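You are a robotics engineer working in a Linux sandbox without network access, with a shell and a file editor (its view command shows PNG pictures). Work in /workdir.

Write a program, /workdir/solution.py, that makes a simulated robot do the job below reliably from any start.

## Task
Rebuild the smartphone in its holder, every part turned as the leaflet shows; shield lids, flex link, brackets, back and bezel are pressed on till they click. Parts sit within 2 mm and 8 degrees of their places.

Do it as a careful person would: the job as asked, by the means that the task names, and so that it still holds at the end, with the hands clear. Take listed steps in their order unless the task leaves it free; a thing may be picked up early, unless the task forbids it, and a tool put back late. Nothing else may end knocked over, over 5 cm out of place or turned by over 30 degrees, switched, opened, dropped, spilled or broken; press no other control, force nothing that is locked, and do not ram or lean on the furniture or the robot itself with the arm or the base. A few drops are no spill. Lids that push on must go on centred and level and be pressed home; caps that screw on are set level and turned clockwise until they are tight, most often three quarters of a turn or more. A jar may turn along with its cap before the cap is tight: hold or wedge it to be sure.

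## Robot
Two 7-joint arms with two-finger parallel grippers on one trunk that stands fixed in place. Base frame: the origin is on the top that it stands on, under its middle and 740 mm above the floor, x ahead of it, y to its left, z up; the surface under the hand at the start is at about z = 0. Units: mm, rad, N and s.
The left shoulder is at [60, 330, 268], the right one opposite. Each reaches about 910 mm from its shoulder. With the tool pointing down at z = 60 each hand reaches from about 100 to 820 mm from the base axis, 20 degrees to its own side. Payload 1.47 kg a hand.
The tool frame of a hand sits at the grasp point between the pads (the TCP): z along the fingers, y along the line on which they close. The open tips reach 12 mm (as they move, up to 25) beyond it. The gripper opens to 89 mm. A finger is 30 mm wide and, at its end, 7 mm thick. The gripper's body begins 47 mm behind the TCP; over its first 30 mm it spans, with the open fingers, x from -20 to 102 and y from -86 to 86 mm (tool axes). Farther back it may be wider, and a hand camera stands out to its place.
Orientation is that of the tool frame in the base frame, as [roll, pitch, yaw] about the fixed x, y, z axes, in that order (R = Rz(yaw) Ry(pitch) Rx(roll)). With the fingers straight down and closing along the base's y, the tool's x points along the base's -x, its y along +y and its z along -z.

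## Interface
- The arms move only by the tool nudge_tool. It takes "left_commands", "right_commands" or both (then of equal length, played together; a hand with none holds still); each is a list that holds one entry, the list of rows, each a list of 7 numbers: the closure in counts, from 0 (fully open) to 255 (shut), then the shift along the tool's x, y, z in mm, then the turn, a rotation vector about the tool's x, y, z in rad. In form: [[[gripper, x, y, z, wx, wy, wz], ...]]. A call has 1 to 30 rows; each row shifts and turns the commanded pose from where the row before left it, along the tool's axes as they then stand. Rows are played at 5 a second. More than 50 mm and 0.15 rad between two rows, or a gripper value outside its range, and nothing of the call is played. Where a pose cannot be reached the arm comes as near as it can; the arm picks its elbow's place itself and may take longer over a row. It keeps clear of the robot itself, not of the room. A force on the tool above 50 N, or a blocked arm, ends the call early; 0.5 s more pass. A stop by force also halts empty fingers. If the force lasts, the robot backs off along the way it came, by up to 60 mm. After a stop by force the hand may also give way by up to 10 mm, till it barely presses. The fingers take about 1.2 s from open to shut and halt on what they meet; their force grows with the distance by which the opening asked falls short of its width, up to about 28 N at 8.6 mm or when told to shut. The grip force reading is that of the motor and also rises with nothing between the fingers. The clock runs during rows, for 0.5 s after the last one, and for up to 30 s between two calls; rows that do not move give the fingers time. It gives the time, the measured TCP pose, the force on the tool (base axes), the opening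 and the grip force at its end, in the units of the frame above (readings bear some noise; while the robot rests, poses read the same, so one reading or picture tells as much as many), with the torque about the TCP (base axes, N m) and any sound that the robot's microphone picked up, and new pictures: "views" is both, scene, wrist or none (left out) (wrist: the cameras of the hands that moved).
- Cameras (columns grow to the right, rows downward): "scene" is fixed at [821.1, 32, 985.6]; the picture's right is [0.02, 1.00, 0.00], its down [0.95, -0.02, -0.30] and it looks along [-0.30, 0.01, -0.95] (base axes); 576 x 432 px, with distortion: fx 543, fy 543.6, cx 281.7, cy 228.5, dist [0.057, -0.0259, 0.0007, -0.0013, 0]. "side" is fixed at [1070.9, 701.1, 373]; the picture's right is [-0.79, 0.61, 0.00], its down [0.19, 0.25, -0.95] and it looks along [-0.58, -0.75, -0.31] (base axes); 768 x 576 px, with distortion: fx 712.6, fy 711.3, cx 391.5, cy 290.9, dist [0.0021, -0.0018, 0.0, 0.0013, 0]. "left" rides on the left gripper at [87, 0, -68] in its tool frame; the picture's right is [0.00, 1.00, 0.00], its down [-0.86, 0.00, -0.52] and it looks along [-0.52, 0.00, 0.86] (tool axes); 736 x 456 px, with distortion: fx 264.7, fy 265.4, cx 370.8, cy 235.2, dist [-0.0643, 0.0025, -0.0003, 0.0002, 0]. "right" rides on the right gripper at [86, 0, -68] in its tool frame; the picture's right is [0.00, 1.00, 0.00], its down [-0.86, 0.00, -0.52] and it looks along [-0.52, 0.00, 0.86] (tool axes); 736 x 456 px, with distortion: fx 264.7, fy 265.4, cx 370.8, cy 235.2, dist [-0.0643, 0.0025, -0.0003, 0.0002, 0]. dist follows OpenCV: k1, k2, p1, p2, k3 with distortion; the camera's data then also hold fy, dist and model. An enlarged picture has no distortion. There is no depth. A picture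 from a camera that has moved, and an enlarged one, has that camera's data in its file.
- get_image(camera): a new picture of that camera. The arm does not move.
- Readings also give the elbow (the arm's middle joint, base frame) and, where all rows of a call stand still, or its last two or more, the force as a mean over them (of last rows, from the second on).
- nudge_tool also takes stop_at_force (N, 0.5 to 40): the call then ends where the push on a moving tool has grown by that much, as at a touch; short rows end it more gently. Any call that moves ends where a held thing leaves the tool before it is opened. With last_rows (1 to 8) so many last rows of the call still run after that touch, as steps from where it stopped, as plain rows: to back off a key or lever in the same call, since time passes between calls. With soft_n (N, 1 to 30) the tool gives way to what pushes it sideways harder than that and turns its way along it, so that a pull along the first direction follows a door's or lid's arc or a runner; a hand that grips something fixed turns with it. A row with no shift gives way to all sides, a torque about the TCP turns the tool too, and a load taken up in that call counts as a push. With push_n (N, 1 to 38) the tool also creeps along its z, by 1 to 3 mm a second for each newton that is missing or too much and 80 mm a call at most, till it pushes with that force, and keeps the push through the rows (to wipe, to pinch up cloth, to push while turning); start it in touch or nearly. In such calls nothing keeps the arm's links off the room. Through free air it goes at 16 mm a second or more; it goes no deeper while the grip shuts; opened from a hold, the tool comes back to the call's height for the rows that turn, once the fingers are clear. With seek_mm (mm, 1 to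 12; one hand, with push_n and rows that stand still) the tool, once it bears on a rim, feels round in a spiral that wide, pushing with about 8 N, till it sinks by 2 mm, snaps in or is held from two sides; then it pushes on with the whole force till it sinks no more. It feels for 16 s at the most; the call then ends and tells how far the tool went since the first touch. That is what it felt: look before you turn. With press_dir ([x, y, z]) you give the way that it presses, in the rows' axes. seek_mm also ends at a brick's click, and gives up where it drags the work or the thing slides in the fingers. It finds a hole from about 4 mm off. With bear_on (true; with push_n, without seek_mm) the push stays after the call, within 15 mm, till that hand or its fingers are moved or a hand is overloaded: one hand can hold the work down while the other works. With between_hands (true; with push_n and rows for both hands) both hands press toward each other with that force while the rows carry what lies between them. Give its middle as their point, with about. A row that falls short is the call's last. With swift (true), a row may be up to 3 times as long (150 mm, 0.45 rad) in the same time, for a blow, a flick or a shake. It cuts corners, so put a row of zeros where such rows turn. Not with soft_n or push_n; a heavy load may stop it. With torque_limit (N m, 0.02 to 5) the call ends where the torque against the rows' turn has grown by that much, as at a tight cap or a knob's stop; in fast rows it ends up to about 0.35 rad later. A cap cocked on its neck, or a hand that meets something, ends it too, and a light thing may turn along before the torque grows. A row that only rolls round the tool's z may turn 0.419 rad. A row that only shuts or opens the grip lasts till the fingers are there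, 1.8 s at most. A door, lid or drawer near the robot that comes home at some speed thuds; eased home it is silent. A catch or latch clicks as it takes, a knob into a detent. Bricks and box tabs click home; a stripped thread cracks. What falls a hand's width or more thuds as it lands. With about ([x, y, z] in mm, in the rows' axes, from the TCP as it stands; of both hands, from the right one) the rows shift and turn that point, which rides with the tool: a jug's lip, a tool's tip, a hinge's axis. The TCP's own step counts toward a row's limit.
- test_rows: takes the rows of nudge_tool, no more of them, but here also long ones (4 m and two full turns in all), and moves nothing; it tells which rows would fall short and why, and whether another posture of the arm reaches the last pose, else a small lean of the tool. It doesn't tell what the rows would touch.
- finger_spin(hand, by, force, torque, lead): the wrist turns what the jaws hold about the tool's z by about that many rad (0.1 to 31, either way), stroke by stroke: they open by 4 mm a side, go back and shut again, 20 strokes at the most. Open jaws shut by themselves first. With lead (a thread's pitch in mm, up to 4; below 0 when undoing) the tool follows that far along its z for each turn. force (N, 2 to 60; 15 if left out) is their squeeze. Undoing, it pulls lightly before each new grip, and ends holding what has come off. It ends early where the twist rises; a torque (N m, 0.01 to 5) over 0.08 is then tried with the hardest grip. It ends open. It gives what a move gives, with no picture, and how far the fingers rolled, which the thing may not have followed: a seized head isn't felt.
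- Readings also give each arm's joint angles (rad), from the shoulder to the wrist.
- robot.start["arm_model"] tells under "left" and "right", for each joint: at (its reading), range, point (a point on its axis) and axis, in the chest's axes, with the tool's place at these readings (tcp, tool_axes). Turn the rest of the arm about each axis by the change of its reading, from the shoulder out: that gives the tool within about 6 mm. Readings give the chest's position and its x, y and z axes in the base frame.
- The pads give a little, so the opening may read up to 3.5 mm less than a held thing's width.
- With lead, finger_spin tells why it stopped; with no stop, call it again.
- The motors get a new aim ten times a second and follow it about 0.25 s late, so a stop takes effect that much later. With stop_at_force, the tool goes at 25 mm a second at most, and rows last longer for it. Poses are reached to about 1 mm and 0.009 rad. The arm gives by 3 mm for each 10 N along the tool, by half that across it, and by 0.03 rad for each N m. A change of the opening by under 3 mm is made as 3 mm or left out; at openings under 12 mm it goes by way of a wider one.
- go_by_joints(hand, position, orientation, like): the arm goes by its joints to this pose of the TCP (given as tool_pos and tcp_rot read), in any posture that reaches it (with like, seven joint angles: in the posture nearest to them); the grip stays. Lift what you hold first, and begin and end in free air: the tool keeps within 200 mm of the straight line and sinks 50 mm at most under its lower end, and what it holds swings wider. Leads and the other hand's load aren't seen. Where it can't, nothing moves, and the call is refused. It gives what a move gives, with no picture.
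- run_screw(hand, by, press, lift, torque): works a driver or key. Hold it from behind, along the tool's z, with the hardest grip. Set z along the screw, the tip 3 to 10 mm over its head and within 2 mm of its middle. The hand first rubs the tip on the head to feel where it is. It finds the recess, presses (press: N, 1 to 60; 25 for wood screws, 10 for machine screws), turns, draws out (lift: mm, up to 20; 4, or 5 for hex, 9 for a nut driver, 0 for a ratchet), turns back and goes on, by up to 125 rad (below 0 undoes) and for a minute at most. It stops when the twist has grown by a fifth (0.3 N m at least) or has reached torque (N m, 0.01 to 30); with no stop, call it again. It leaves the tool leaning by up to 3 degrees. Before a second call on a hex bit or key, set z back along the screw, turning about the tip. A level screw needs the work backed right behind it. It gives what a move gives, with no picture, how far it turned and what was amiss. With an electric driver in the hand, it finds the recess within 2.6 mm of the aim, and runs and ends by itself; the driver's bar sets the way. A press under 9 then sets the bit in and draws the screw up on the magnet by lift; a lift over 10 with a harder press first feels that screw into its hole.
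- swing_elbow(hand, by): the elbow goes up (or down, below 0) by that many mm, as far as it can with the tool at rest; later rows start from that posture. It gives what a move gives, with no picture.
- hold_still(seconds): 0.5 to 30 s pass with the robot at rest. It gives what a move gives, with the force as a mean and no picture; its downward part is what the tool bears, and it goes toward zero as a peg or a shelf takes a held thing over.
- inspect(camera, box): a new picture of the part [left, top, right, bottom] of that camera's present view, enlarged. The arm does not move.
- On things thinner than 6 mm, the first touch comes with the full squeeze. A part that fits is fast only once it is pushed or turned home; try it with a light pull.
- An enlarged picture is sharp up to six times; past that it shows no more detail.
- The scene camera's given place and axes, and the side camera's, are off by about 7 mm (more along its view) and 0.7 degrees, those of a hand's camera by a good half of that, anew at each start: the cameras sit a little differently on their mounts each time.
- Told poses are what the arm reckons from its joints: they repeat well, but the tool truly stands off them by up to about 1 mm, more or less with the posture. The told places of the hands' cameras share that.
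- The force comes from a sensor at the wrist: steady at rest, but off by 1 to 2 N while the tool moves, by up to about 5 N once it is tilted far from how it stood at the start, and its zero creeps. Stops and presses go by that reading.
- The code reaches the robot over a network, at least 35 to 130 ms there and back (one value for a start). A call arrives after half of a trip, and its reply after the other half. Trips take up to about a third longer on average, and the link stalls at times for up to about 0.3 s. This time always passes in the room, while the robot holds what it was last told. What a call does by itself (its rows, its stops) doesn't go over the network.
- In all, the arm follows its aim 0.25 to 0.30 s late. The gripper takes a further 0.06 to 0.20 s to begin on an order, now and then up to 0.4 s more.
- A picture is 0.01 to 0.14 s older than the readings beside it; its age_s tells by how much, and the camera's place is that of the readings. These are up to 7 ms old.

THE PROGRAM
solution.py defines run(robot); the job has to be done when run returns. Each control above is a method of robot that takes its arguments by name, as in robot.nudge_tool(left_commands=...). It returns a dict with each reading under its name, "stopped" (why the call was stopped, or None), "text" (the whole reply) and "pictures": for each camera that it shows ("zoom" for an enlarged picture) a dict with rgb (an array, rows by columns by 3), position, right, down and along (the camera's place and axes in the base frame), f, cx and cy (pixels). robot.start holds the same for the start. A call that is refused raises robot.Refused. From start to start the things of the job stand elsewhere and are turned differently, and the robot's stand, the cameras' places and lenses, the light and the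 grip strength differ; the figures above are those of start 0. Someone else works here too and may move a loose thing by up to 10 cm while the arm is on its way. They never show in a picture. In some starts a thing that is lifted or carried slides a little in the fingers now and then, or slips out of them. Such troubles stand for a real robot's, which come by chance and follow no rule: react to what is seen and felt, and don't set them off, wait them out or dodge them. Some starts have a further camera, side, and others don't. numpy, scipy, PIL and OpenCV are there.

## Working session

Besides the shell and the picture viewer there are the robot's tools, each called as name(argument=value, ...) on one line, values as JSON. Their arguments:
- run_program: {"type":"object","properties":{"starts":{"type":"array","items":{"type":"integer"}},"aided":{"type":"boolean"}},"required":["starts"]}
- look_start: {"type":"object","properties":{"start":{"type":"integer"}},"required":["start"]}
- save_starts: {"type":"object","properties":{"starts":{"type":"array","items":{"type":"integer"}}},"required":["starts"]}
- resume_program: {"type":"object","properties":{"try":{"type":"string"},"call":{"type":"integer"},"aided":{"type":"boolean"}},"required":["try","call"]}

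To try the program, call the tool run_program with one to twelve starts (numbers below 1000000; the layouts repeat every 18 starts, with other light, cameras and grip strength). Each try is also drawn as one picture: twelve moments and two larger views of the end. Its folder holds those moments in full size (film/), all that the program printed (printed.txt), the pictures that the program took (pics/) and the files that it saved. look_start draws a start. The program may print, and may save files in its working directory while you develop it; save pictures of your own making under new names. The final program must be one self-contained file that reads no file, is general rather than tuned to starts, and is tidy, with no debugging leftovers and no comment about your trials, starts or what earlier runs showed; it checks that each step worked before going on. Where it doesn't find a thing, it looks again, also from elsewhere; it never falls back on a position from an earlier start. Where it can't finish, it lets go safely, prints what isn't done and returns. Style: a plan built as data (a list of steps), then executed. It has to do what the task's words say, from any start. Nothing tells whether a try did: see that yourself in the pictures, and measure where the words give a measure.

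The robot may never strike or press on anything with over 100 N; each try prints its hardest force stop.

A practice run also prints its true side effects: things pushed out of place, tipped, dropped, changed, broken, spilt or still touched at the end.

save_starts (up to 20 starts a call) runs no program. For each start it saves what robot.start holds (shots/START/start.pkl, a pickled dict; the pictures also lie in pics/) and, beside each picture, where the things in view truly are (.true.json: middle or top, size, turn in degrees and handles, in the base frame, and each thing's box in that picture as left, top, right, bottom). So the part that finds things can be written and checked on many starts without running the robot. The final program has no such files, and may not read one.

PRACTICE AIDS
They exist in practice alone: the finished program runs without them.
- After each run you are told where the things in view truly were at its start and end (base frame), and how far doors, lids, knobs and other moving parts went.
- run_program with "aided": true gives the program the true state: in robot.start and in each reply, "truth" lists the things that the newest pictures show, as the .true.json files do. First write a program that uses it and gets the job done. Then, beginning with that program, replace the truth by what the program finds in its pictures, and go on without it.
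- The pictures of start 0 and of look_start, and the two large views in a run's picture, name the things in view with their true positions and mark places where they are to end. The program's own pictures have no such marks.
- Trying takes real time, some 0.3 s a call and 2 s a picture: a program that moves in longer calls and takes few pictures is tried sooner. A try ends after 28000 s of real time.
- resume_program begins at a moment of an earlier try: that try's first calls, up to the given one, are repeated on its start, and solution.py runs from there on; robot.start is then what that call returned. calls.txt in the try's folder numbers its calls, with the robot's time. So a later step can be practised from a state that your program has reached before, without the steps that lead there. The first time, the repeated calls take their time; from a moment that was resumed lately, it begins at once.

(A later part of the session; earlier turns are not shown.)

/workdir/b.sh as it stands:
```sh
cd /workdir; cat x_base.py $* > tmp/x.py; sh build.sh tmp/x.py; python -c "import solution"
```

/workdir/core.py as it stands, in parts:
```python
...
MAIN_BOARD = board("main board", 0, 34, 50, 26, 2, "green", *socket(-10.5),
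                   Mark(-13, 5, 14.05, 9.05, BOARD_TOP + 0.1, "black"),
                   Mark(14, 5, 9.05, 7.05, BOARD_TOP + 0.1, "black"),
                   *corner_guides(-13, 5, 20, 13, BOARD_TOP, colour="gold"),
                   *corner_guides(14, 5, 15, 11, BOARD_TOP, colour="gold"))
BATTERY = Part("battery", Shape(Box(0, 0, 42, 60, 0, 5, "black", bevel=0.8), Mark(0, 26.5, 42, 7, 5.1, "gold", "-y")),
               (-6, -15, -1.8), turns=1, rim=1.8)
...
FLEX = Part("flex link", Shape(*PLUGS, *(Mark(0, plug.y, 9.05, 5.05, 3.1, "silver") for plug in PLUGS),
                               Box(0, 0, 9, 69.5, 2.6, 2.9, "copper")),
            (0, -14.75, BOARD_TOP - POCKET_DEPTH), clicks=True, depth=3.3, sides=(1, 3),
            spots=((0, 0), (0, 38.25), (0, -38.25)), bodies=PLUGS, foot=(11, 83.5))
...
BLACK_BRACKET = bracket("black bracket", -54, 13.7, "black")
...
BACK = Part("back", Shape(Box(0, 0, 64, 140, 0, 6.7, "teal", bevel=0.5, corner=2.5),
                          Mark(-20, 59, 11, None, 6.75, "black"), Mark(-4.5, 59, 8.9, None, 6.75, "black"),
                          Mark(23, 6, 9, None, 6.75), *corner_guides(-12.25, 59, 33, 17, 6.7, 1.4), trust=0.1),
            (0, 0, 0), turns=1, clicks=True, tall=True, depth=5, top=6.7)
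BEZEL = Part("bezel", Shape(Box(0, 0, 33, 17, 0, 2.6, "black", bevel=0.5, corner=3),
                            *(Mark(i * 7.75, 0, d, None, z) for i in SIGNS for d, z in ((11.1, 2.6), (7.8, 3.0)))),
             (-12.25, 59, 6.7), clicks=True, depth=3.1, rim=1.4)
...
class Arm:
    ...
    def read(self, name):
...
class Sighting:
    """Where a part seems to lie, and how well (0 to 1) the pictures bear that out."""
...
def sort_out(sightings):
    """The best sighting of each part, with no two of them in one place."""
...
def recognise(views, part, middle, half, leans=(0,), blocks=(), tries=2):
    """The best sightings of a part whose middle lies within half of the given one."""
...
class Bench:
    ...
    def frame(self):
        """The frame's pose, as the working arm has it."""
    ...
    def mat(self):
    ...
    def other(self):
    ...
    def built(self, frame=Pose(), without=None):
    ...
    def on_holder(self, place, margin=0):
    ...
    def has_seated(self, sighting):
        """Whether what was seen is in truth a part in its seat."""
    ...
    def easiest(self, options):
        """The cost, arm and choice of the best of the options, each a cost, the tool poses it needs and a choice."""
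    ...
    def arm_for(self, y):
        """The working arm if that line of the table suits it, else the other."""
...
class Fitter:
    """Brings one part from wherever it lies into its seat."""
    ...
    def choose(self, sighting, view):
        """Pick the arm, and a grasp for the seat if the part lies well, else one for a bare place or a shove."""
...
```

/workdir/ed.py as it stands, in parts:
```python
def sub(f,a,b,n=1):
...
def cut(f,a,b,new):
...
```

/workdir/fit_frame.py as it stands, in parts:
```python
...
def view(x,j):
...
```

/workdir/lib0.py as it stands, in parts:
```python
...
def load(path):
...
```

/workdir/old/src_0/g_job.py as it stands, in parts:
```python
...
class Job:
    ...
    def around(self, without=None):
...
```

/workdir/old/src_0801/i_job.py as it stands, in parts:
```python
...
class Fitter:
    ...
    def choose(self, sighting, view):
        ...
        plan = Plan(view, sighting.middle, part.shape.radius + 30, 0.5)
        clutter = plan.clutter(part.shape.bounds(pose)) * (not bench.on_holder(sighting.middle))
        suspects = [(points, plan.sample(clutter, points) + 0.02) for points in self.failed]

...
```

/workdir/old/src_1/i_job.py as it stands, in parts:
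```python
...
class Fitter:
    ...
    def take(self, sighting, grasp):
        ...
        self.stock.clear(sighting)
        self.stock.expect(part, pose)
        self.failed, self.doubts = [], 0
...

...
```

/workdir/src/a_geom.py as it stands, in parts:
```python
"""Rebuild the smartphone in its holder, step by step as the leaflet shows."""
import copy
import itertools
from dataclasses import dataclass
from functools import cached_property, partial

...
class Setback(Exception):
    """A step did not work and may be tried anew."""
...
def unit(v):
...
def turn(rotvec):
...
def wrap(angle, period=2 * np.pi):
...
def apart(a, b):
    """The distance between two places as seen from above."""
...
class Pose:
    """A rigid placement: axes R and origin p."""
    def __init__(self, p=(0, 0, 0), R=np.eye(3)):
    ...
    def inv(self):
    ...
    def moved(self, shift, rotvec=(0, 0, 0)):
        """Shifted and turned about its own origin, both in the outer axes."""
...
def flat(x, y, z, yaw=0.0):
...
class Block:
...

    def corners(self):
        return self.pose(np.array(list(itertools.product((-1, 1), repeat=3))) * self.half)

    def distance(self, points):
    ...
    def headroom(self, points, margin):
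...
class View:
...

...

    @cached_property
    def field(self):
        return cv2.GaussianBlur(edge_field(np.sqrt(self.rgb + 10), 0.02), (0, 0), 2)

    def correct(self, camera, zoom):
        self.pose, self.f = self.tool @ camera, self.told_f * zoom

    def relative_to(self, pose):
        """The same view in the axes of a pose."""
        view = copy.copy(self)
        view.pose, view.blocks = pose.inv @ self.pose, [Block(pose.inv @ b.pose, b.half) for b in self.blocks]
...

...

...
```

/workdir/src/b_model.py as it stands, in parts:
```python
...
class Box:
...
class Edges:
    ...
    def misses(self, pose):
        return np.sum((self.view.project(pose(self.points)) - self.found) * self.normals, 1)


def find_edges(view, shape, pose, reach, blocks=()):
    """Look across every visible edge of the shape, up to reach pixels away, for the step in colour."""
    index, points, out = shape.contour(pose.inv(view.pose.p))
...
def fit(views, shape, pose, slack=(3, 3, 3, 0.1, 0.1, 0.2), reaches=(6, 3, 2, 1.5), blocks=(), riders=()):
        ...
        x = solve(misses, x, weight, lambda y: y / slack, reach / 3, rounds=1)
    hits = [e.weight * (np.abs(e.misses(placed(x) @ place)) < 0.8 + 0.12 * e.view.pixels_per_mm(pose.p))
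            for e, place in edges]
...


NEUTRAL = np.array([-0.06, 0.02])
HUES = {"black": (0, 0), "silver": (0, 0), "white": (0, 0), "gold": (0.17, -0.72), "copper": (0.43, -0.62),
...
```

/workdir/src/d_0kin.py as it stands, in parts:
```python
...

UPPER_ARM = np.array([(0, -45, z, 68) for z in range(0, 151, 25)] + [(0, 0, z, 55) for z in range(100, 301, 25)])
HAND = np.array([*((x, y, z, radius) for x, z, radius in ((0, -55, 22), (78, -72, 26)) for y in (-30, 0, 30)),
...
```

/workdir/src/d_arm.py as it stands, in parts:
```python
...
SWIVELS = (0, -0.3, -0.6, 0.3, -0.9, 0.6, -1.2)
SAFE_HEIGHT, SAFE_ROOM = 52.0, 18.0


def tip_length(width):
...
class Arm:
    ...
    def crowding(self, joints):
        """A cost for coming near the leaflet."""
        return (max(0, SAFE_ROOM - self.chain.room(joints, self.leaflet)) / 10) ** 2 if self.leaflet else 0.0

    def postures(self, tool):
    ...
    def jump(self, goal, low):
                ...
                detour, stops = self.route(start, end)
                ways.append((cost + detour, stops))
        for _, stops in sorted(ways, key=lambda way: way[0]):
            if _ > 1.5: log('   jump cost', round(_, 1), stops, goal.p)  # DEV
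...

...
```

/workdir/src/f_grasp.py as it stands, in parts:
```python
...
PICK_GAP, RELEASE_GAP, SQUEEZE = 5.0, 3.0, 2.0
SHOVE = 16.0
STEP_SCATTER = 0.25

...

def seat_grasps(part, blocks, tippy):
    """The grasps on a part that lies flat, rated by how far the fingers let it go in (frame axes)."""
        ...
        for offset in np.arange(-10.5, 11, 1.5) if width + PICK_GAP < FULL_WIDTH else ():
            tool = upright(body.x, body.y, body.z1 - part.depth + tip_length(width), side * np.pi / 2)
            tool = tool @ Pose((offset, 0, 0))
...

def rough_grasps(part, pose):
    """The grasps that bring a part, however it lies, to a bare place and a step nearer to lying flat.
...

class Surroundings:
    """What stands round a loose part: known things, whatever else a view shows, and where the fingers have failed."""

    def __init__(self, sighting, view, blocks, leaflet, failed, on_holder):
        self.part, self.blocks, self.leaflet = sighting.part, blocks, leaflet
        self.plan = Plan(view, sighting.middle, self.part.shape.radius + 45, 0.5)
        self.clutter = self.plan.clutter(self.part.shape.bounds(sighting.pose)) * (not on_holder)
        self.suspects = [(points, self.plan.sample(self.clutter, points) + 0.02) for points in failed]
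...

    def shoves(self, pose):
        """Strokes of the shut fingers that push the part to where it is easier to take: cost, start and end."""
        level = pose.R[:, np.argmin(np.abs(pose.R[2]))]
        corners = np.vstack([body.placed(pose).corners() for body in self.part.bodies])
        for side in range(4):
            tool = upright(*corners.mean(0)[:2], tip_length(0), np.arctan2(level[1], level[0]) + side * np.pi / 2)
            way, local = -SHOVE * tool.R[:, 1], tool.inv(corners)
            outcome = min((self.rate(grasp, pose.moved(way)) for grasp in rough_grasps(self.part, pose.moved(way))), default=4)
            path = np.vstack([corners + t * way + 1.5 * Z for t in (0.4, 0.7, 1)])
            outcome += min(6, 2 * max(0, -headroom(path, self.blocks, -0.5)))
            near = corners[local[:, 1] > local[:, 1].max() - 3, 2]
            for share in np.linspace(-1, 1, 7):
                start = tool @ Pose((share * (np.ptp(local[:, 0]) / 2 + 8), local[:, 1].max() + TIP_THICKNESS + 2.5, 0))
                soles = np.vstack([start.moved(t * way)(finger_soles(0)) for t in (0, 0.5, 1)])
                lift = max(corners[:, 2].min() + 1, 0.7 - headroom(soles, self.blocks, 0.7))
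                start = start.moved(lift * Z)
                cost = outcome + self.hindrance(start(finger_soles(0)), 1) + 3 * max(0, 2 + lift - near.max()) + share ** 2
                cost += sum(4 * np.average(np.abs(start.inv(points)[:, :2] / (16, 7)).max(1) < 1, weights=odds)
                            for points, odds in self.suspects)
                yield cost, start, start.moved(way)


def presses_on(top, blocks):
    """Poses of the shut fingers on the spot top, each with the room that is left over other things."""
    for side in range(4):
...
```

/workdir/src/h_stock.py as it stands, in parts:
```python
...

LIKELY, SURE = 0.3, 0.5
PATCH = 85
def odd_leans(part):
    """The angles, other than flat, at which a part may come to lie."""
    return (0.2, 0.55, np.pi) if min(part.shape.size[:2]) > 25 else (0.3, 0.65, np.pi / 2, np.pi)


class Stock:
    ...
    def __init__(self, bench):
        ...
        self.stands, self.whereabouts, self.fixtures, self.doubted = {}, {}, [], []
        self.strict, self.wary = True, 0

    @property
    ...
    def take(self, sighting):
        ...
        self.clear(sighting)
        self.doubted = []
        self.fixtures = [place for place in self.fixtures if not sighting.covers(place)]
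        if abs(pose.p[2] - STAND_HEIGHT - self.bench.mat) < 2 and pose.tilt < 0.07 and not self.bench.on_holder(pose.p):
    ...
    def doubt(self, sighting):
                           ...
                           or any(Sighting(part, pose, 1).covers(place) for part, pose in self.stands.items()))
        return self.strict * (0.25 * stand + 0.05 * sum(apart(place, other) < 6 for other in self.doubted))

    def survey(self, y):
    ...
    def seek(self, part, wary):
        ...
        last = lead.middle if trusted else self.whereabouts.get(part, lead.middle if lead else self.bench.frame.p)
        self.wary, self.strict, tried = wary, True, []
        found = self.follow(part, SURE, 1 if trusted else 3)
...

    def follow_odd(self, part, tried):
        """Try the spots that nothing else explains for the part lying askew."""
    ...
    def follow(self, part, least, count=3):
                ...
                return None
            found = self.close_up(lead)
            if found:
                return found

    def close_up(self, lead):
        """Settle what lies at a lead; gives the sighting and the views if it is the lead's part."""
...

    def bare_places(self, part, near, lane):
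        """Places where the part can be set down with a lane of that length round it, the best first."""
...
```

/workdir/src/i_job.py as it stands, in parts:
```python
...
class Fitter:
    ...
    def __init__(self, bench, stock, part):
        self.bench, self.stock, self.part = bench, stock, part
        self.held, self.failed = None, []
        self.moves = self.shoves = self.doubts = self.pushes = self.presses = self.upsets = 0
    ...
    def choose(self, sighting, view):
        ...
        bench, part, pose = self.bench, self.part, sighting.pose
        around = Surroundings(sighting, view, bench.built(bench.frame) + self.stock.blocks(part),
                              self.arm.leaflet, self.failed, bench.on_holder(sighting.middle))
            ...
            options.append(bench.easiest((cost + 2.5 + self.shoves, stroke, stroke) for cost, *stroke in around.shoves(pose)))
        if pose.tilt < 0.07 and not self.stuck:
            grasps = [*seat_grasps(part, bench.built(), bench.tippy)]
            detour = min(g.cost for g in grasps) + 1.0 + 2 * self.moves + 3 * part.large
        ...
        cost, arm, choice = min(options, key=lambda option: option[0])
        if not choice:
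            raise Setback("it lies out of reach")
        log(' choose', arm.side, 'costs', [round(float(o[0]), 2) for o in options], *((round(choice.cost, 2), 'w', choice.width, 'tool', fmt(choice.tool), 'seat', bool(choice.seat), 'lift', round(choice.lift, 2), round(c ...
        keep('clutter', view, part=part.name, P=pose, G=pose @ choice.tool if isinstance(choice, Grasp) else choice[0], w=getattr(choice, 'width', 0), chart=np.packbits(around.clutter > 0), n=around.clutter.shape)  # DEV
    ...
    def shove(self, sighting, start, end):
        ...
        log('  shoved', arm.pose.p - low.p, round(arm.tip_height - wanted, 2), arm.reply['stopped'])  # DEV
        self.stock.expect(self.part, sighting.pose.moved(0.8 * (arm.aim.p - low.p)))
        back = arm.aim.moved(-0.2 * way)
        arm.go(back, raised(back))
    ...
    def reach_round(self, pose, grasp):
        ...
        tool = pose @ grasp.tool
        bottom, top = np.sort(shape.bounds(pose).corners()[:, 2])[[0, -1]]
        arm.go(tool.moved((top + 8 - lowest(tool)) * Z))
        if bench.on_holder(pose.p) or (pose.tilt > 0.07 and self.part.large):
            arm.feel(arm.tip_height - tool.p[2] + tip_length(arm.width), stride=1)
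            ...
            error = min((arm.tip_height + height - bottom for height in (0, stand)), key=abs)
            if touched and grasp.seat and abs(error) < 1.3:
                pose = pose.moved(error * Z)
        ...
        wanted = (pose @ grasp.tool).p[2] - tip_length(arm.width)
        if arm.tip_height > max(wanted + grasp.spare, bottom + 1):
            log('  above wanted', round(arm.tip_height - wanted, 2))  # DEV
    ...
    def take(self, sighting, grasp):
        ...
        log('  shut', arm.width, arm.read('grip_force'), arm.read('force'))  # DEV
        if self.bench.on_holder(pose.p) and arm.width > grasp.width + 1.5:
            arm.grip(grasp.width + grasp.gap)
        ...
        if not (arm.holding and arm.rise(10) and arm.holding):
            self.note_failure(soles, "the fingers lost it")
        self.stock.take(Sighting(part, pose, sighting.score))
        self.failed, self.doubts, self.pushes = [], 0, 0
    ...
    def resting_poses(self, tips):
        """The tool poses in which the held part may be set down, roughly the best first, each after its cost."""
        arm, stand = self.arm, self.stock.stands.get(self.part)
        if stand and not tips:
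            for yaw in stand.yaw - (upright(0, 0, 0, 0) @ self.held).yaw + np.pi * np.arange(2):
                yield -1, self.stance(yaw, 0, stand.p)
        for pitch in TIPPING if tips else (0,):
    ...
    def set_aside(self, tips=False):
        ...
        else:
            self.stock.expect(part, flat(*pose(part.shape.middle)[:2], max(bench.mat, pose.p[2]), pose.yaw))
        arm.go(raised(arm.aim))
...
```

```bash
cd /workdir; cat > tmp/e1.py <<'E'
import sys; sys.path.insert(0,'/workdir')
from ed import sub, cut
sub('a_geom.py','import copy\n','import copy\n')
sub('a_geom.py','from dataclasses import dataclass\n','from contextlib import suppress\nfrom dataclasses import dataclass\n')

# edges: hits, marks
sub('b_model.py','''        return np.sum((self.view.project(pose(self.points)) - self.found) * self.normals, 1)
''','''        return np.sum((self.view.project(pose(self.points)) - self.found) * self.normals, 1)

    def hits(self, pose):
        return self.weight * (np.abs(self.misses(pose)) < 0.8 + 0.12 * self.view.pixels_per_mm(pose.p))
''')
cut('b_model.py','    hits = [e.weight * (np.abs(e.misses(placed(x) @ place))','NEUTRAL =','''    return placed(x), float(np.concatenate([e.hits(placed(x) @ place) for e, place in edges]).mean())


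def marks_shown(views, shape, pose, blocks=()):
    """The share of the shape's marks that the views have in their places."""
    edges = [find_edges(view, shape, pose, 1.5, blocks) for view in views]
    hits = np.concatenate([e.hits(pose)[e.trust == 1] for e in edges])
    return hits.mean() if len(hits) > 5 else 1.0


''')

sub('c_parts.py','''    def corners(self):
        return np.array([(i * self.foot''','''    @cached_property
    def solid(self):
        """Points on those of its edges that the fingers may squeeze."""
        shape = self.shape
        points = (shape.point + shape.bevel[:, None] * (shape.face_a + shape.face_b))[~shape.is_mark]
        gaps = np.min([body.placed(Pose()).distance(points) for body in self.bodies], axis=0)
        return points[gaps < (3 if len(self.bodies) == 1 else 0.01)]

    def corners(self):
        return np.array([(i * self.foot''')

sub('d_0kin.py','''UPPER_ARM = np.array([(0, -45, z, 68) for z in range(0, 151, 25)] + [(0, 0, z, 55) for z in range(100, 301, 25)])''',
'''UPPER_ARM = np.array([(-8, -70, 0, 70), *((0, -45, z, 68) for z in range(0, 151, 25)),
                      *((0, 0, z, 55) for z in range(100, 301, 25))])''')
sub('d_arm.py','''        return (max(0, SAFE_ROOM - self.chain.room(joints, self.leaflet)) / 10) ** 2 if self.leaflet else 0.0
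''','''        lack = max(0, SAFE_ROOM - self.chain.room(joints, self.leaflet)) / 10 if self.leaflet else 0.0
        return lack ** 2 + lack ** 3
''')
sub('d_arm.py','''                ways.append((cost + detour, stops))
''','''                ways += [(cost + detour, stops)] * bool(detour < HOPELESS + self.crowding(start))
''')
sub('d_arm.py','SAFE_HEIGHT, SAFE_ROOM = 52.0, 18.0\n','SAFE_HEIGHT, SAFE_ROOM = 52.0, 18.0\nHOPELESS = 15.0     # a move that costs this much would run into something\n')

# grasps
sub('f_grasp.py','SHOVE = 16.0\n','SHOVES = (16, 45, 90)\n')
sub('f_grasp.py','def seat_grasps(part, blocks, tippy):','def seat_grasps(part, depth, blocks, tippy):')
sub('f_grasp.py','body.z1 - part.depth + tip_length(width)','body.z1 - depth + tip_length(width)')
cut('f_grasp.py','def rough_grasps(part, pose):','class Surroundings','''def closing_ways(part, pose, bearing):
    """Ways to close the fingers on a part: the direction, the width that they may end at, and a cost if it is unusual.

    A small part may also be taken across its corners, at turns counted from bearing.
    """
    size, level = np.ptp(part.solid, axis=0), np.flatnonzero(np.abs(pose.R[2]) < 0.6)
    for k, sign in itertools.product(level, SIGNS):
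        yield sign * pose.R[:, k], size[k], 0.7 * (1 - k not in part.sides)
    for yaw in () if part.large else bearing + np.arange(24) * np.pi / 12:
        yield turn(yaw * Z) @ Y, size[level].min(), 1.5


def rough_grasps(part, depth, pose, bearing):
    """The grasps that bring a part, however it lies, to a bare place and a step nearer to lying flat.

    A part on its side or back is best taken at the fingers' corner, so that the tipped hand can set it down.
    """
    points, up = pose(part.solid), pose.R[:, 2]
    for body, (axis, least, unusual) in itertools.product(part.bodies, closing_ways(part, pose, bearing)):
        box = body.placed(pose)
        tool = upright(*box.pose.p[:2], 0, np.arctan2(-axis[0], axis[1]))
        (x, y, _), z = tool.inv(points).T, points[:, 2]
        reach = max(12, np.ptp(tool.inv(box.corners())[:, 0]) / 2 - 8)
        holds = [(offset, False, unusual + 3 * (pose.tilt > 0.87)) for offset in np.linspace(-reach, reach, 17)]
        if not (unusual or -2.6 < np.arctan2(up @ tool.R[:, 0], up[2]) < 0.87):
            cost = (up[2] < -0.5) * (least < max(body.w, body.h)) + max(0, tool.inv(pose.p)[0] / 10)
            holds += [(offset, True, cost) for offset in (10, 11.5)]
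        for offset, tips, cost in holds:
            ends = np.sort(y[np.abs(x - offset) < 18])[[0, -1]]
            extent, skin = np.ptp(ends), 0.7 + np.ptp(z) * abs(axis[2])
            faces = [z[(np.abs(x - offset) < 14.5) & (np.abs(y - end) < skin)] for end in ends]
            if all(map(len, faces)) and extent + PICK_GAP < FULL_WIDTH - 2:
                top, width = min(map(max, faces)), min(least, extent)
                deep = max(depth, 0.6 * (top - min(map(min, faces))))
                grip = tool.moved((top - deep + tip_length(width)) * Z) @ Pose((offset, ends.mean(), 0))
                cost += 3 * abs(axis[2]) + 0.6 * (offset / reach) ** 2 + 2 * max(0, 2.5 - top + z.min())
                yield Grasp(pose.inv @ grip, body, width, cost, extent - width + PICK_GAP,
                            spare=deep - min(part.depth, 3.5) + 0.6, tips=tips)


''')
sub('f_grasp.py','''    def __init__(self, sighting, view, blocks, leaflet, failed, on_holder):
        self.part, self.blocks, self.leaflet = sighting.part, blocks, leaflet
''','''    def __init__(self, sighting, view, bench, others, failed):
        self.part, self.leaflet, self.bearing = sighting.part, bench.arm.leaflet, bench.frame.yaw
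        self.blocks = bench.built(bench.frame) + others
''')
sub('f_grasp.py','* (not on_holder)','* (not bench.on_holder(sighting.middle))')
cut('f_grasp.py','    def shoves(self, pose):','def presses_on','''    def shoves(self, pose):
        """Strokes of the shut fingers that push the part to where it is easier to take: cost, start and end."""
        part, level = self.part, pose.R[:, np.argmin(np.abs(pose.R[2]))]
        points = pose(part.solid)
        for side, length in itertools.product(range(4), SHOVES if part.large else SHOVES[:1]):
            tool = upright(*pose(part.shape.middle)[:2], tip_length(0), np.arctan2(level[1], level[0]) + side * np.pi / 2)
            way, local, steps = -length * tool.R[:, 1], tool.inv(points), np.linspace(0, 1, 2 + length // 10)
            path = np.vstack([points + t * way + 1.5 * Z for t in steps[1:]])
            outcome = length / 60 + min(10, 2 * max(0, -headroom(path, self.blocks, -1.2))) + min(
                (self.rate(grasp, pose.moved(way)) for grasp in rough_grasps(part, part.depth, pose.moved(way), self.bearing)),
                default=4)
            near = points[local[:, 1] > local[:, 1].max() - 3, 2]
            for share in np.linspace(-1, 1, 9):
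                start = tool @ Pose((share * (np.ptp(local[:, 0]) / 2 + 10), local[:, 1].max() + TIP_THICKNESS + 2.5, 0))
                soles = np.vstack([start.moved(t * way)(finger_soles(0)) for t in steps])
                lift = max(points[:, 2].min() + 1, 0.7 - headroom(soles, self.blocks, 0.7))
                start = start.moved(lift * Z)
                cost = outcome + self.hindrance(start(finger_soles(0)), 1) + 3 * max(0, 2 + lift - near.max()) + share ** 2
                cost += sum(4 * np.average(np.abs(start.inv(soles)[:, :2] / (16, 7)).max(1) < 1, weights=odds)
                            for soles, odds in self.suspects)
                yield cost, start, start.moved(way)


''')

# stock
sub('h_stock.py','''    return (0.2, 0.55, np.pi) if min(part.shape.size[:2]) > 25 else (0.3, 0.65, np.pi / 2, np.pi)
''','''    slight = (0.2, 0.55, np.pi - 0.2) if part.large else (0.3, 0.65)
    return (*slight, np.pi) if min(part.shape.size[:2]) > 25 else (*slight, np.pi / 2, np.pi)
''')
sub('h_stock.py','''        self.strict, self.wary = True, 0
''','''        self.strict, self.elusive, self.wary = True, None, 0
''')
sub('h_stock.py','''        self.doubted = []
        self.fixtures = [place''','''        self.doubted, self.elusive = [], None
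        self.fixtures = [place''')
sub('h_stock.py','''        return self.strict * (0.25 * stand + 0.05 * sum(apart(place, other) < 6 for other in self.doubted))
''','''        failures = sum(apart(place, other) < 6 for other in self.doubted)
        return 0.25 * stand + 0.05 * min(3, failures) if self.strict else 0.015 * failures
''')
cut('h_stock.py','        self.wary, self.strict, tried = wary','    def follow_odd','''        self.wary, self.strict, tried = wary, part is not self.elusive, []
        found = self.follow(part, SURE, 1 if trusted else 3)
        if not (found or trusted or part in self.whereabouts):
            found = self.follow_odd(part, tried)
        searches = self.searches(part, last)
        for strict, search in [(True, search) for search in searches[:8 * self.strict]] + [(False, s) for s in searches]:
            if found:
                break
            self.strict, self.elusive = strict, None if strict else part
            with suppress(Setback):
                search()
            found = self.follow(part, SURE) or self.follow_odd(part, tried)
        return found

''')
sub('h_stock.py','''            found = self.close_up(lead)
            if found:
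                return found
''','''            with suppress(Setback):
                found = self.close_up(lead)
                if found:
                    return found
''')
cut('h_stock.py','    def close_up(self, lead):','    def bare_places','''    def weigh(self, sightings, views, blocks):
        """The best sighting of each part; one lies face up if its marks show, and none lies below the mat."""
        marked = [s for s in sightings if s.pose.tilt < 1 and s.part.shape.marks]
        blank = [s for s in marked if marks_shown(views, s.part.shape, s.pose, blocks) < MARKED]
        face_up = {s.part for s in marked if s not in blank and s.score > SURE}
        weighed = []
        for s in sightings:
            sunk = self.bench.mat - 1.5 - s.pose(s.part.solid)[:, 2].min()
            if s not in blank and (s.pose.tilt < 2.4 or s.part not in face_up):
                weighed.append(Sighting(s.part, s.pose, s.score - 0.08 * (s.pose.tilt > 0.03) - 0.04 * max(0, sunk)))
        return sort_out(weighed)

    def close_up(self, lead):
        """Settle what lies at a lead; gives the sighting and the views if it is the lead's part."""
        bench, part, place = self.bench, lead.part, lead.middle
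        rivals = {part} | {other.part for other in self.leads if other.rivals(lead) and other.score > 0.4}
        self.leads = [other for other in self.leads if other.part is not part or not other.rivals(lead)]
        arm = bench.arm_for(place[1])
        arm.set_opening(min(FULL_WIDTH, 30 + part.shape.radius))
        blocks = bench.built(bench.frame) if bench.on_holder(place, 30) else []
        yaws = arm.outward(place) + np.roll([0, 0.8, -0.8, 1.6, -1.6, 2.4, -2.4], -(self.wary % 5))
        views, found = [], {}
        for slant, leans in ((0, None), (0.55, None if self.wary else (0,)), (0.55, (0, *odd_leans(part)))):
            arm.face(place, yaws, 140 + 40 * slant + part.shape.radius, slant)
            views.append(arm.look([place], part.shape.radius + 25))
            keep('close', views[-1], part=part.name, P=lead.pose)  # DEV
            if leans:
                found = self.weigh([sighting for each in rivals for lean in leans
                                    for sighting in recognise(views, each, place, 14, (lean,), blocks)
                                    if not bench.has_seated(sighting)], views, blocks)
                log('  close', part.name, place, [(s.part.name[:9], s.middle, round(np.degrees(s.pose.tilt)), round(s.score, 2), self.doubt(s)) for s in found.values()])  # DEV
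                if part in found and found[part].score > 0.72:
                    break
            now = arm.outward(place) + wrap(heading(arm.aim) - arm.outward(place))
            yaws = now + (np.array([1.2, -1.2, 0.7, -0.7]) if slant else np.array([0, 0.8, -0.8, 1.6, -1.6]))
        found = {s.part: s for s in found.values() if s.score - self.doubt(s) > SURE - 0.07 * (not self.strict)}
        for sighting in found.values():
            self.clear(sighting)
        self.leads += [Sighting(s.part, s.pose, s.score + 0.3) for s in found.values()]
        return (found[part], views) if part in found else None

''')
sub('h_stock.py','LIKELY, SURE = 0.3, 0.5','LIKELY, SURE, MARKED = 0.3, 0.5, 0.4')

# fitter
sub('i_job.py','self.held, self.failed = None, []','self.held, self.failed, self.depth = None, [], part.depth')
cut('i_job.py','        around = Surroundings(sighting','        if pose.tilt < 0.07 and not self.stuck','''        around = Surroundings(sighting, view, bench, self.stock.blocks(part), self.failed)
        grasps = rough_grasps(part, self.depth, pose, bench.frame.yaw)
        options = [bench.easiest((around.rate(g, pose), [pose @ g.tool], g) for g in grasps)]
        if options[0][0] > 4.5:
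            options.append(bench.easiest((cost + 2.5 + self.shoves, stroke, stroke) for cost, *stroke in around.shoves(pose)))
''')
sub('i_job.py','seat_grasps(part, bench.built(), bench.tippy)','seat_grasps(part, self.depth, bench.built(), bench.tippy)')
sub('i_job.py','''        if not choice:
            raise Setback("it lies out of reach")
''','''        if cost > HOPELESS + 4 * len(self.failed) * isinstance(choice, Grasp):
            log(' hopeless', [round(float(o[0]), 2) for o in options])  # DEV
            raise Setback("the fingers cannot get at it")
''')
sub('i_job.py','sighting.pose.moved(0.8 * (arm.aim.p - low.p))','sighting.pose.moved(arm.aim.p - low.p - 2.5 * unit(way))')
sub('i_job.py','back = arm.aim.moved(-0.2 * way)','back = arm.aim.moved(-3 * unit(way))')
sub('i_job.py','''        if bench.on_holder(pose.p) or (pose.tilt > 0.07 and self.part.large):''','''        if bottom > bench.mat + 18 or (pose.tilt > 0.07 and (self.part.large or bench.on_holder(pose.p, 5))):''')
sub('i_job.py','''            if touched and grasp.seat and abs(error) < 1.3:''','''            if touched and -3 < error < (1.3 if grasp.seat else 0):''')
sub('i_job.py','''max(wanted + grasp.spare, bottom + 1):''','''max(wanted + grasp.spare + min(0.6, 0.15 * len(self.failed)), bottom + 1):''')
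sub('i_job.py','''        bottom, top = np.sort(shape.bounds(pose).corners()[:, 2])[[0, -1]]''','''        bottom, top = np.sort(shape.bounds(pose).corners()[:, 2])[[0, -1]]''')
sub('i_job.py','arm.width > grasp.width + 1.5:','arm.width > grasp.width + grasp.gap - PICK_GAP + 1.5:')
sub('i_job.py','''            self.note_failure(soles, "the fingers lost it")
''','''            self.failed += [soles] * (self.depth > part.depth)
            self.depth = min(self.depth + 0.5, part.depth + 1)
            raise Setback("the fingers lost it")
''')
sub('i_job.py','''        arm, stand = self.arm, self.stock.stands.get(self.part)
        if stand and not tips:
            for yaw in stand.yaw - (upright(0, 0, 0, 0) @ self.held).yaw + np.pi * np.arange(2):
''','''        arm, stand, held = self.arm, self.stock.stands.get(self.part), upright(0, 0, 0, 0) @ self.held
        if stand and held.tilt < 0.3 and abs(wrap(held.yaw, np.pi / 2)) < 0.05:
            for yaw in stand.yaw - held.yaw + np.pi * np.arange(2):
''')
sub('i_job.py','''            self.stock.expect(part, flat(*pose(part.shape.middle)[:2], max(bench.mat, pose.p[2]), pose.yaw))''','''            self.stock.expect(part, pose)''')
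E
python tmp/e1.py && sh b.sh x_none.py && python chk.py; cat chk.py | head -30; python tmp/t_mock.py 2>&1 | grep -v "^ *\[[0-9]*\]$" | cut -c1-220
```

```text
unknown attrs ['Refused', 'exc_info', 'go_by_joints', 'nudge_tool', 'process_time', 'start', 'sub', 'time']
unused []
# static checks on a built file: undefined globals, unknown attributes, unused names
import ast,sys,dis,types,builtins,importlib.util,re
import numpy as np
f=sys.argv[1] if len(sys.argv)>1 else 'solution.py'
src=open(f).read(); spec=importlib.util.spec_from_file_location('m',f); m=importlib.util.module_from_spec(spec); sys.modules['m']=m; spec.loader.exec_module(m)
def walk(c):
    yield c
    for k in c.co_consts:
        if isinstance(k,types.CodeType): yield from walk(k)
for c in walk(compile(src,f,'exec')):
    for i in dis.get_instructions(c):
        if i.opname=='LOAD_GLOBAL' and not hasattr(m,i.argval) and not hasattr(builtins,i.argval): print('undefined',i.argval,c.co_name,c.co_firstlineno)
T=ast.parse(src); defined=set(); used=set()
for n in ast.walk(T):
    if isinstance(n,(ast.FunctionDef,ast.ClassDef)): defined.add(n.name)
    if isinstance(n,ast.Attribute): (defined if isinstance(n.ctx,ast.Store) else used).add(n.attr)
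    if isinstance(n,ast.AnnAssign): defined.add(n.target.id)
import cv2,itertools,copy
from scipy.spatial.transform import Rotation
known=set().union(*map(dir,(np,np.ndarray,np.linalg,np.add,cv2,itertools,copy,Rotation,list,dict,set,str)))
print('unknown attrs',sorted(used-defined-known))
names=[n.id for n in ast.walk(T) if isinstance(n,ast.Name) and isinstance(n.ctx,ast.Load)]
tops={t.id for n in T.body if isinstance(n,ast.Assign) for tt in n.targets for t in ast.walk(tt) if isinstance(t,ast.Name)}
print('unused',sorted(x for x in defined|tops if x not in used and x not in names and not x.startswith('__')))
for fn in ast.walk(T):
    if isinstance(fn,ast.FunctionDef):
        loads={n.id for n in ast.walk(fn) if isinstance(n,ast.Name) and isinstance(n.ctx,ast.Load)}
        st={n.id for n in ast.walk(fn) if isinstance(n,ast.Name) and isinstance(n.ctx,ast.Store)}|{a.arg for a in fn.args.args}
        u=st-loads-{'_','self'}
        if u: print('unused local',fn.name,u)
      TEXT 0.0 
===== flex link 180
 choose left costs [0.42] 0.42 w 11.0 tool [  0.   -48.25 -21.55] [  0.   0. -90.] seat False lift 0.0 0.0 tips True
[0]  cpu 0.4
 aside 14.23 [558.52 397.21  94.32] [-86.  -54.4 -88.6] [-41.99 -88.55  -0.  ]
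  down False [ 0.  0. -8.] [0. 0. 0.] [ 0.38  0.6   0.    2.2  -1.64  1.58  2.8 ]
  swept None
  cpu 3.3
===== main camera 180
 choose left costs [0.55] 0.55 w 14.0 tool [  0.    11.5  -21.43] [ 0. -0. 90.] seat False lift 0.0 0.0 tips True
[1]  cpu 1.3
 aside 9.49 [608.55 401.27  31.43] [-104.1  -65.   -75.1] [-42.98 -88.07   0.  ]
  down False [ 0. -0. -8.] [0. 0. 0.] [ 0.51  0.61 -0.3   2.07 -1.5   1.05  2.63]
  swept None
  cpu 2.6
===== earpiece 90
 choose right costs [3.8] 3.6 w 12.0 tool [ 0.   23.98 14.5 ] [ 69.3 -69.3  69.3] seat False lift 0.0 0.0 tips False
[2]  cpu 1.5
 aside 7.03 [ 496.97 -301.21   33.37] [179.9   5.9   0. ] [-0. -0.  0.]
  down False [ 0.  0. -8.] [0. 0. 0.] [ 0.07  0.14  0.    2.35 -0.    0.65 -0.  ]
  cpu 2.0
===== bezel 180
 choose left costs [0.55] 0.55 w 33.0 tool [  0.    11.5  -21.34] [ 0. -0. 90.] seat False lift 0.0 0.0 tips True
[3]  cpu 1.2
 aside 11.65 [609.45 403.12  31.51] [-104.1  -65.   -75.1] [-42.98 -88.07   0.  ]
  down False [ 0. -0. -8.] [0. 0. 0.] [ 0.51  0.61 -0.3   2.07 -1.51  1.05  2.63]
  swept None
  cpu 2.4
===== back 180
 choose left costs [1.02] 1.02 w 64.0 tool [  0.    10.   -14.89] [ 0. -0. 90.] seat False lift 0.0 0.0 tips True
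[4]  cpu 0.3
 aside 25.38 [597.7  403.7   87.53] [-95.6 -59.9 -82.1] [-42.75 -88.18   0.  ]
  down False [ 0.  0. -8.] [0. 0. 0.] [ 0.29  0.61  0.    2.1  -1.65  1.37  2.7 ]
  swept None
  cpu 4.1
===== battery 180
 choose left costs [1.12] 1.12 w 42.0 tool [  0.    10.   -20.12] [ 0. -0. 90.] seat False lift 0.0 0.0 tips True
[5]  cpu 0.3
 aside 15.95 [597.23 402.72  50.87] [-104.   -65.1  -75. ] [-42.75 -88.18   0.  ]
  down False [ 0. -0. -8.] [0. 0. 0.] [ 0.25  0.56  0.    2.11 -1.6   1.19  2.65]
  swept None
  cpu 3.0
===== main board 180
 choose left costs [3.02] 3.02 w 54.0 tool [  0.    10.   -16.71] [ 0. -0. 90.] seat False lift 0.0 0.0 tips True
[6]  cpu 0.3
 aside 14.62 [598.53 405.42  35.71] [-104.   -65.1  -75. ] [-42.75 -88.18   0.  ]
  down False [ 0. -0. -8.] [0. 0. 0.] [ 0.51  0.59 -0.3   2.11 -1.52  1.05  2.65]
  swept None
  cpu 2.5
===== silver bracket 90
 choose left costs [0.42] 0.42 w 59.39999999999998 tool [ 0.   20.03 12.7 ] [ 69.3 -69.3  69.3] seat False lift 0.0 0.0 tips True
[7]  cpu 0.3
 aside 5.67 [542.23 399.76  28.05] [134.3 -25.3  96.9] [-0.  0.  0.]
  down False [ 0.  0. -8.] [0. 0. 0.] [ 0.5   0.49 -0.9   2.59  2.35  1.34 -2.7 ]
  cpu 1.3
===== silver bracket 180
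 choose left costs [0.42] 0.42 w 59.39999999999998 tool [  0.    10.   -17.39] [ 0. -0. 90.] seat False lift 0.0 0.0 tips True
[8]  cpu 0.3
 aside 14.58 [604.22 389.51  28.05] [134.  -25.8  96.7] [-90.99  36.41   0.  ]
  down False [ 0.  0. -8.] [0. 0. 0.] [ 0.58  0.64 -0.9   2.42  2.45  1.31 -2.56]
  swept None
  cpu 1.6
===== back 0
 choose left costs [16.99, 14.09, 15.83] SHOVE [407.34  88.15  30.01] [ 127.5 -127.     0. ] [497.34  88.51  30.01]
[9]  cpu 3.6
  shoved [90.    0.36  0.  ] 0.0 None
  cpu 3.6
===== small shield lid 0
 choose left costs [0.34, 0.02] 2.04 w 11 tool [ 9.   -0.   24.75] [180.  -0.   0.] seat True lift 0.0 -3.6 tips False
[10]  cpu 1.8
 aside 7.68 [397.58 223.28  29.99] [177.9 -27.5   0. ] [-0. -0.  0.]
  down False [ 0.  0. -8.] [0. 0. 0.] [ 0.31 -0.1   0.    2.65  0.    0.59 -0.  ]
  cpu 2.4
```

```bash
cd /workdir; cat > tmp/t_mock2.py <<'E'
src=open('tmp/t_mock.py').read().split('for part,R,place')[0]
exec(src)
import sys
for run,name,k in [('039_start0','front camera',3),('039_start13','wide camera',3),('039_start16','charging board',3),('039_start5','front camera',3),('039_start7','charging board',3),('039_start4','charging board',3),('039_start4','antenna',4),('039_start17','vibration unit',3),('039_start3','flex link',3),('039_start15','main camera',2)]:
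    SN=pickle.load(open(f'runs/{run}/snaps.pkl','rb')); idx=[i for i,n in enumerate(SN) if n['part']==name]
    r,b,s=setup(idx[min(k-1,len(idx)-1)]); part=by[name]; f=Fitter(b,s,part); t=time.process_time()
    si=max((l for l in s.leads if l.part is part),key=lambda l:l.score); pose=si.pose
    b.arm.face(pose.p,[np.pi],200,0); v=b.arm.look([pose.p],80)
    print('=====',run,part.name,round(np.degrees(pose.tilt)),fmt(b.frame.inv@pose))
    try: c=f.choose(si,v)
    except Setback as e: print(e); continue
    if isinstance(c,Grasp): print('   gap',round(c.gap,1),'spare',round(c.spare,1),'tool in frame',fmt(b.frame.inv@pose@c.tool))
    print('  cpu',round(time.process_time()-t,1))
SN=pickle.load(open('runs/037_start37/snaps.pkl','rb'))
for part,gap,yaw in ((BACK,0,0),(BACK,4,.05),(BACK,8,0),(FLEX,0,0),(BATTERY,0,0),(MAIN_BOARD,0,np.pi/2),(BLACK_BRACKET,0,np.pi/2),(BEZEL,0,.5)):
    r,b,s=setup(len(SN)-2); f=Fitter(b,s,part); t=time.process_time()
    pose=flat(0,0,-26,yaw); pose=b.frame@pose.moved((55+gap-pose(part.solid)[:,0].min())*X)
    print('=====',part.name,gap,yaw); b.arm.face(pose.p,[np.pi],200,0); v=b.arm.look([pose.p],80)
    try: c=f.choose(Sighting(part,pose,.9),v)
    except Setback as e: print(e); continue
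E
PYTHONPATH=. python tmp/t_mock2.py 2>&1 | grep -v "^ *\[[0-9]*\]$" | cut -c1-220
```

```text
Traceback (most recent call last):
  File "/workdir/tmp/t_mock2.py", line 2, in <module>
    exec(src)
    ~~~~^^^^^
  File "<string>", line 1, in <module>
  File "/workdir/solution.py", line 8, in <module>
    import cv2
ModuleNotFoundError: No module named 'cv2'
```

```bash
cd /workdir; echo $PYTHONPATH; python tmp/t_mock2.py 2>&1 | grep -v "^ *\[[0-9]*\]$" | cut -c1-220
```

```text
      TEXT 0.0 
===== 039_start0 front camera 90 [-112.81   81.98  -20.63] [ 85.2 -32.7 -31.9]
 choose left costs [4.73, 22.54] 4.73 w 6.0 tool [-4.71 23.99 -2.5 ] [ 84.1 -38.5  37.4] seat False lift 0.0 0.0 tips False
[0]   gap 9.0 spare 1.3 tool in frame [-114.8    87.22    3.3 ] [-127.3  127.3   -0. ]
  cpu 7.8
===== 039_start13 wide camera 0 [-65.89  73.9  -26.62] [ -0.1   0.1 -59.9]
 choose left costs [1.73, 19.88] 1.73 w 12.0 tool [-3.76 -6.52 25.05] [-89.9 155.9   0.1] seat False lift 0.0 0.0 tips False
[1]   gap 9.4 spare 0.6 tool in frame [-73.37  73.9   -1.55] [   0. -180.   -0.]
  cpu 2.3
===== 039_start16 charging board 0 [ 75.95 -58.05 -25.84] [ 0.  -0.   1.3]
 choose left costs [3.27, 20.81] 3.27 w 16.950000000000003 tool [ 0.   -0.46 25.37] [180.   0.  -0.] seat False lift 0.0 0.0 tips False
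[2]   gap 5.0 spare 0.6 tool in frame [ 75.95 -58.52  -0.48] [180.   2.   0.]
  cpu 1.5
===== 039_start5 front camera 89 [ 60.98  60.53 -20.87] [89.  -8.2 -8.2]
 choose left costs [5.1, 17.03] 5.1 w 6.0 tool [11.83 23.61  1.09] [  11.1 -122.5  121.1] seat False lift 0.0 0.0 tips False
[3]   gap 6.4 spare 3.1 tool in frame [72.44 57.6   2.76] [  -0.  -180.     0.1]
  cpu 7.1
===== 039_start7 charging board 1 [ 70.14 -57.71 -25.93] [ 0.7 -0.9 -1.3]
 choose left costs [2.44, 21.89] 2.44 w 16.950000000000003 tool [ 3.34 -0.21 25.55] [179.3   0.   -1.3] seat False lift 0.0 0.0 tips False
[4]   gap 5.0 spare 0.6 tool in frame [ 73.07 -58.31  -0.34] [-180.     2.    -0.1]
  cpu 1.5
===== 039_start4 charging board 6 [ 76.4 -58.1 -26.3] [ 6.  -1.4  0.2]
 choose left costs [1.01] 1.01 w 16.950000000000003 tool [ 0.56  1.86 26.33] [174.    0.1  -2.1] seat False lift 0.0 0.0 tips False
[5]   gap 5.3 spare 0.6 tool in frame [ 76.33 -59.01   0.09] [-180.    -0.4   -0. ]
  cpu 1.3
===== 039_start4 antenna 177 [ -7.49 -34.16   3.  ] [-164.3   69.8    3.6]
 choose left costs [5.1, 12.88] 5.1 w 8.0 tool [-12.74  -3.04 -20.63] [-0.   2.7 14. ] seat False lift 0.0 0.0 tips False
[6]   gap 18.3 spare 0.6 tool in frame [-13.57 -23.69  24.22] [-155.8   90.     0. ]
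  cpu 7.0
===== 039_start17 vibration unit 90 [-149.71 -166.27  -20.64] [-113.4   24.6  113.7]
 choose left costs [3.24] 3.24 w 13.0 tool [-23.91  -0.07  -4.93] [-127.4   -0.2 -127. ] seat False lift 0.0 0.0 tips False
[7]   gap 5.0 spare 3.1 tool in frame [-145.17 -168.37    3.25] [ -38.4 -175.8   -0. ]
  cpu 1.3
===== 039_start3 flex link 0 [-51.95 -12.59 -13.86] [ 0.  -0.1 -3.1]
 choose left costs [0.46, -2.71] 3.63 w 11 tool [ -0.   -48.75  24.55] [ 127.3 -127.3   -0. ] seat True lift 3.3 -inf tips False
[8]   gap 5.0 spare 0.6 tool in frame [-54.64 -61.29  10.65] [-123.7  130.6   -0. ]
  cpu 1.0
Traceback (most recent call last):
  File "/workdir/tmp/t_mock2.py", line 7, in <module>
    si=max((l for l in s.leads if l.part is part),key=lambda l:l.score); pose=si.pose
ValueError: max() iterable argument is empty
```

```bash
cd /workdir; sed -i "s/,('039_start15','main camera',2)//; s/^for run,name,k in \[/for run,name,k in [] and [/" tmp/t_mock2.py; python tmp/t_mock2.py 2>&1 | grep -v "^ *\[[0-9]*\]$" | cut -c1-220
```

```text
===== back 0 0
      TEXT 0.0 
 choose left costs [16.98, 4.09, 15.81] SHOVE [407.8   87.1   30.01] [ 127.6 -126.9    0. ] [497.8   87.6   30.01]
[0]===== back 4 0.05
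 choose left costs [17.01, 3.85, 15.81] SHOVE [407.88  90.65  30.01] [ 130.8 -123.7    0. ] [452.81  93.15  30.01]
[1]===== back 8 0
 choose left costs [17.01, 4.09, 15.81] SHOVE [564.16  95.97  30.  ] [126.9 127.6   0. ] [474.16  95.47  30.  ]
[2]===== flex link 0 0
 choose left costs [23.81, 5.0, 19.83] SHOVE [436.11  76.26  30.1 ] [ 127.6 -126.9    0. ] [526.11  76.76  30.1 ]
[3]===== battery 0 0
 choose left costs [0.0, -3.31] 5.8 w 60 tool [ 0.    0.   22.27] [  0. 180.   0.] seat True lift 5.7 5.0 tips False
[4]===== main board 0 1.5707963267948966
 choose left costs [2.56, -3.97] 7.23 w 54 tool [-0.   -3.   22.31] [ 127.3 -127.3   -0. ] seat True lift 7.2 -inf tips False
[5]===== black bracket 0 1.5707963267948966
 choose left costs [0.46, -3.67] 3.83 w 59.4 tool [ -0.   -10.5   22.79] [127.3 127.3   0. ] seat True lift 3.5 -inf tips False
[6]===== bezel 0 0.5
 choose left costs [0.24, -0.83] 0.17 w 17 tool [ 7.5   0.   24.46] [  0. 180.   0.] seat True lift 0.0 -inf tips False
```

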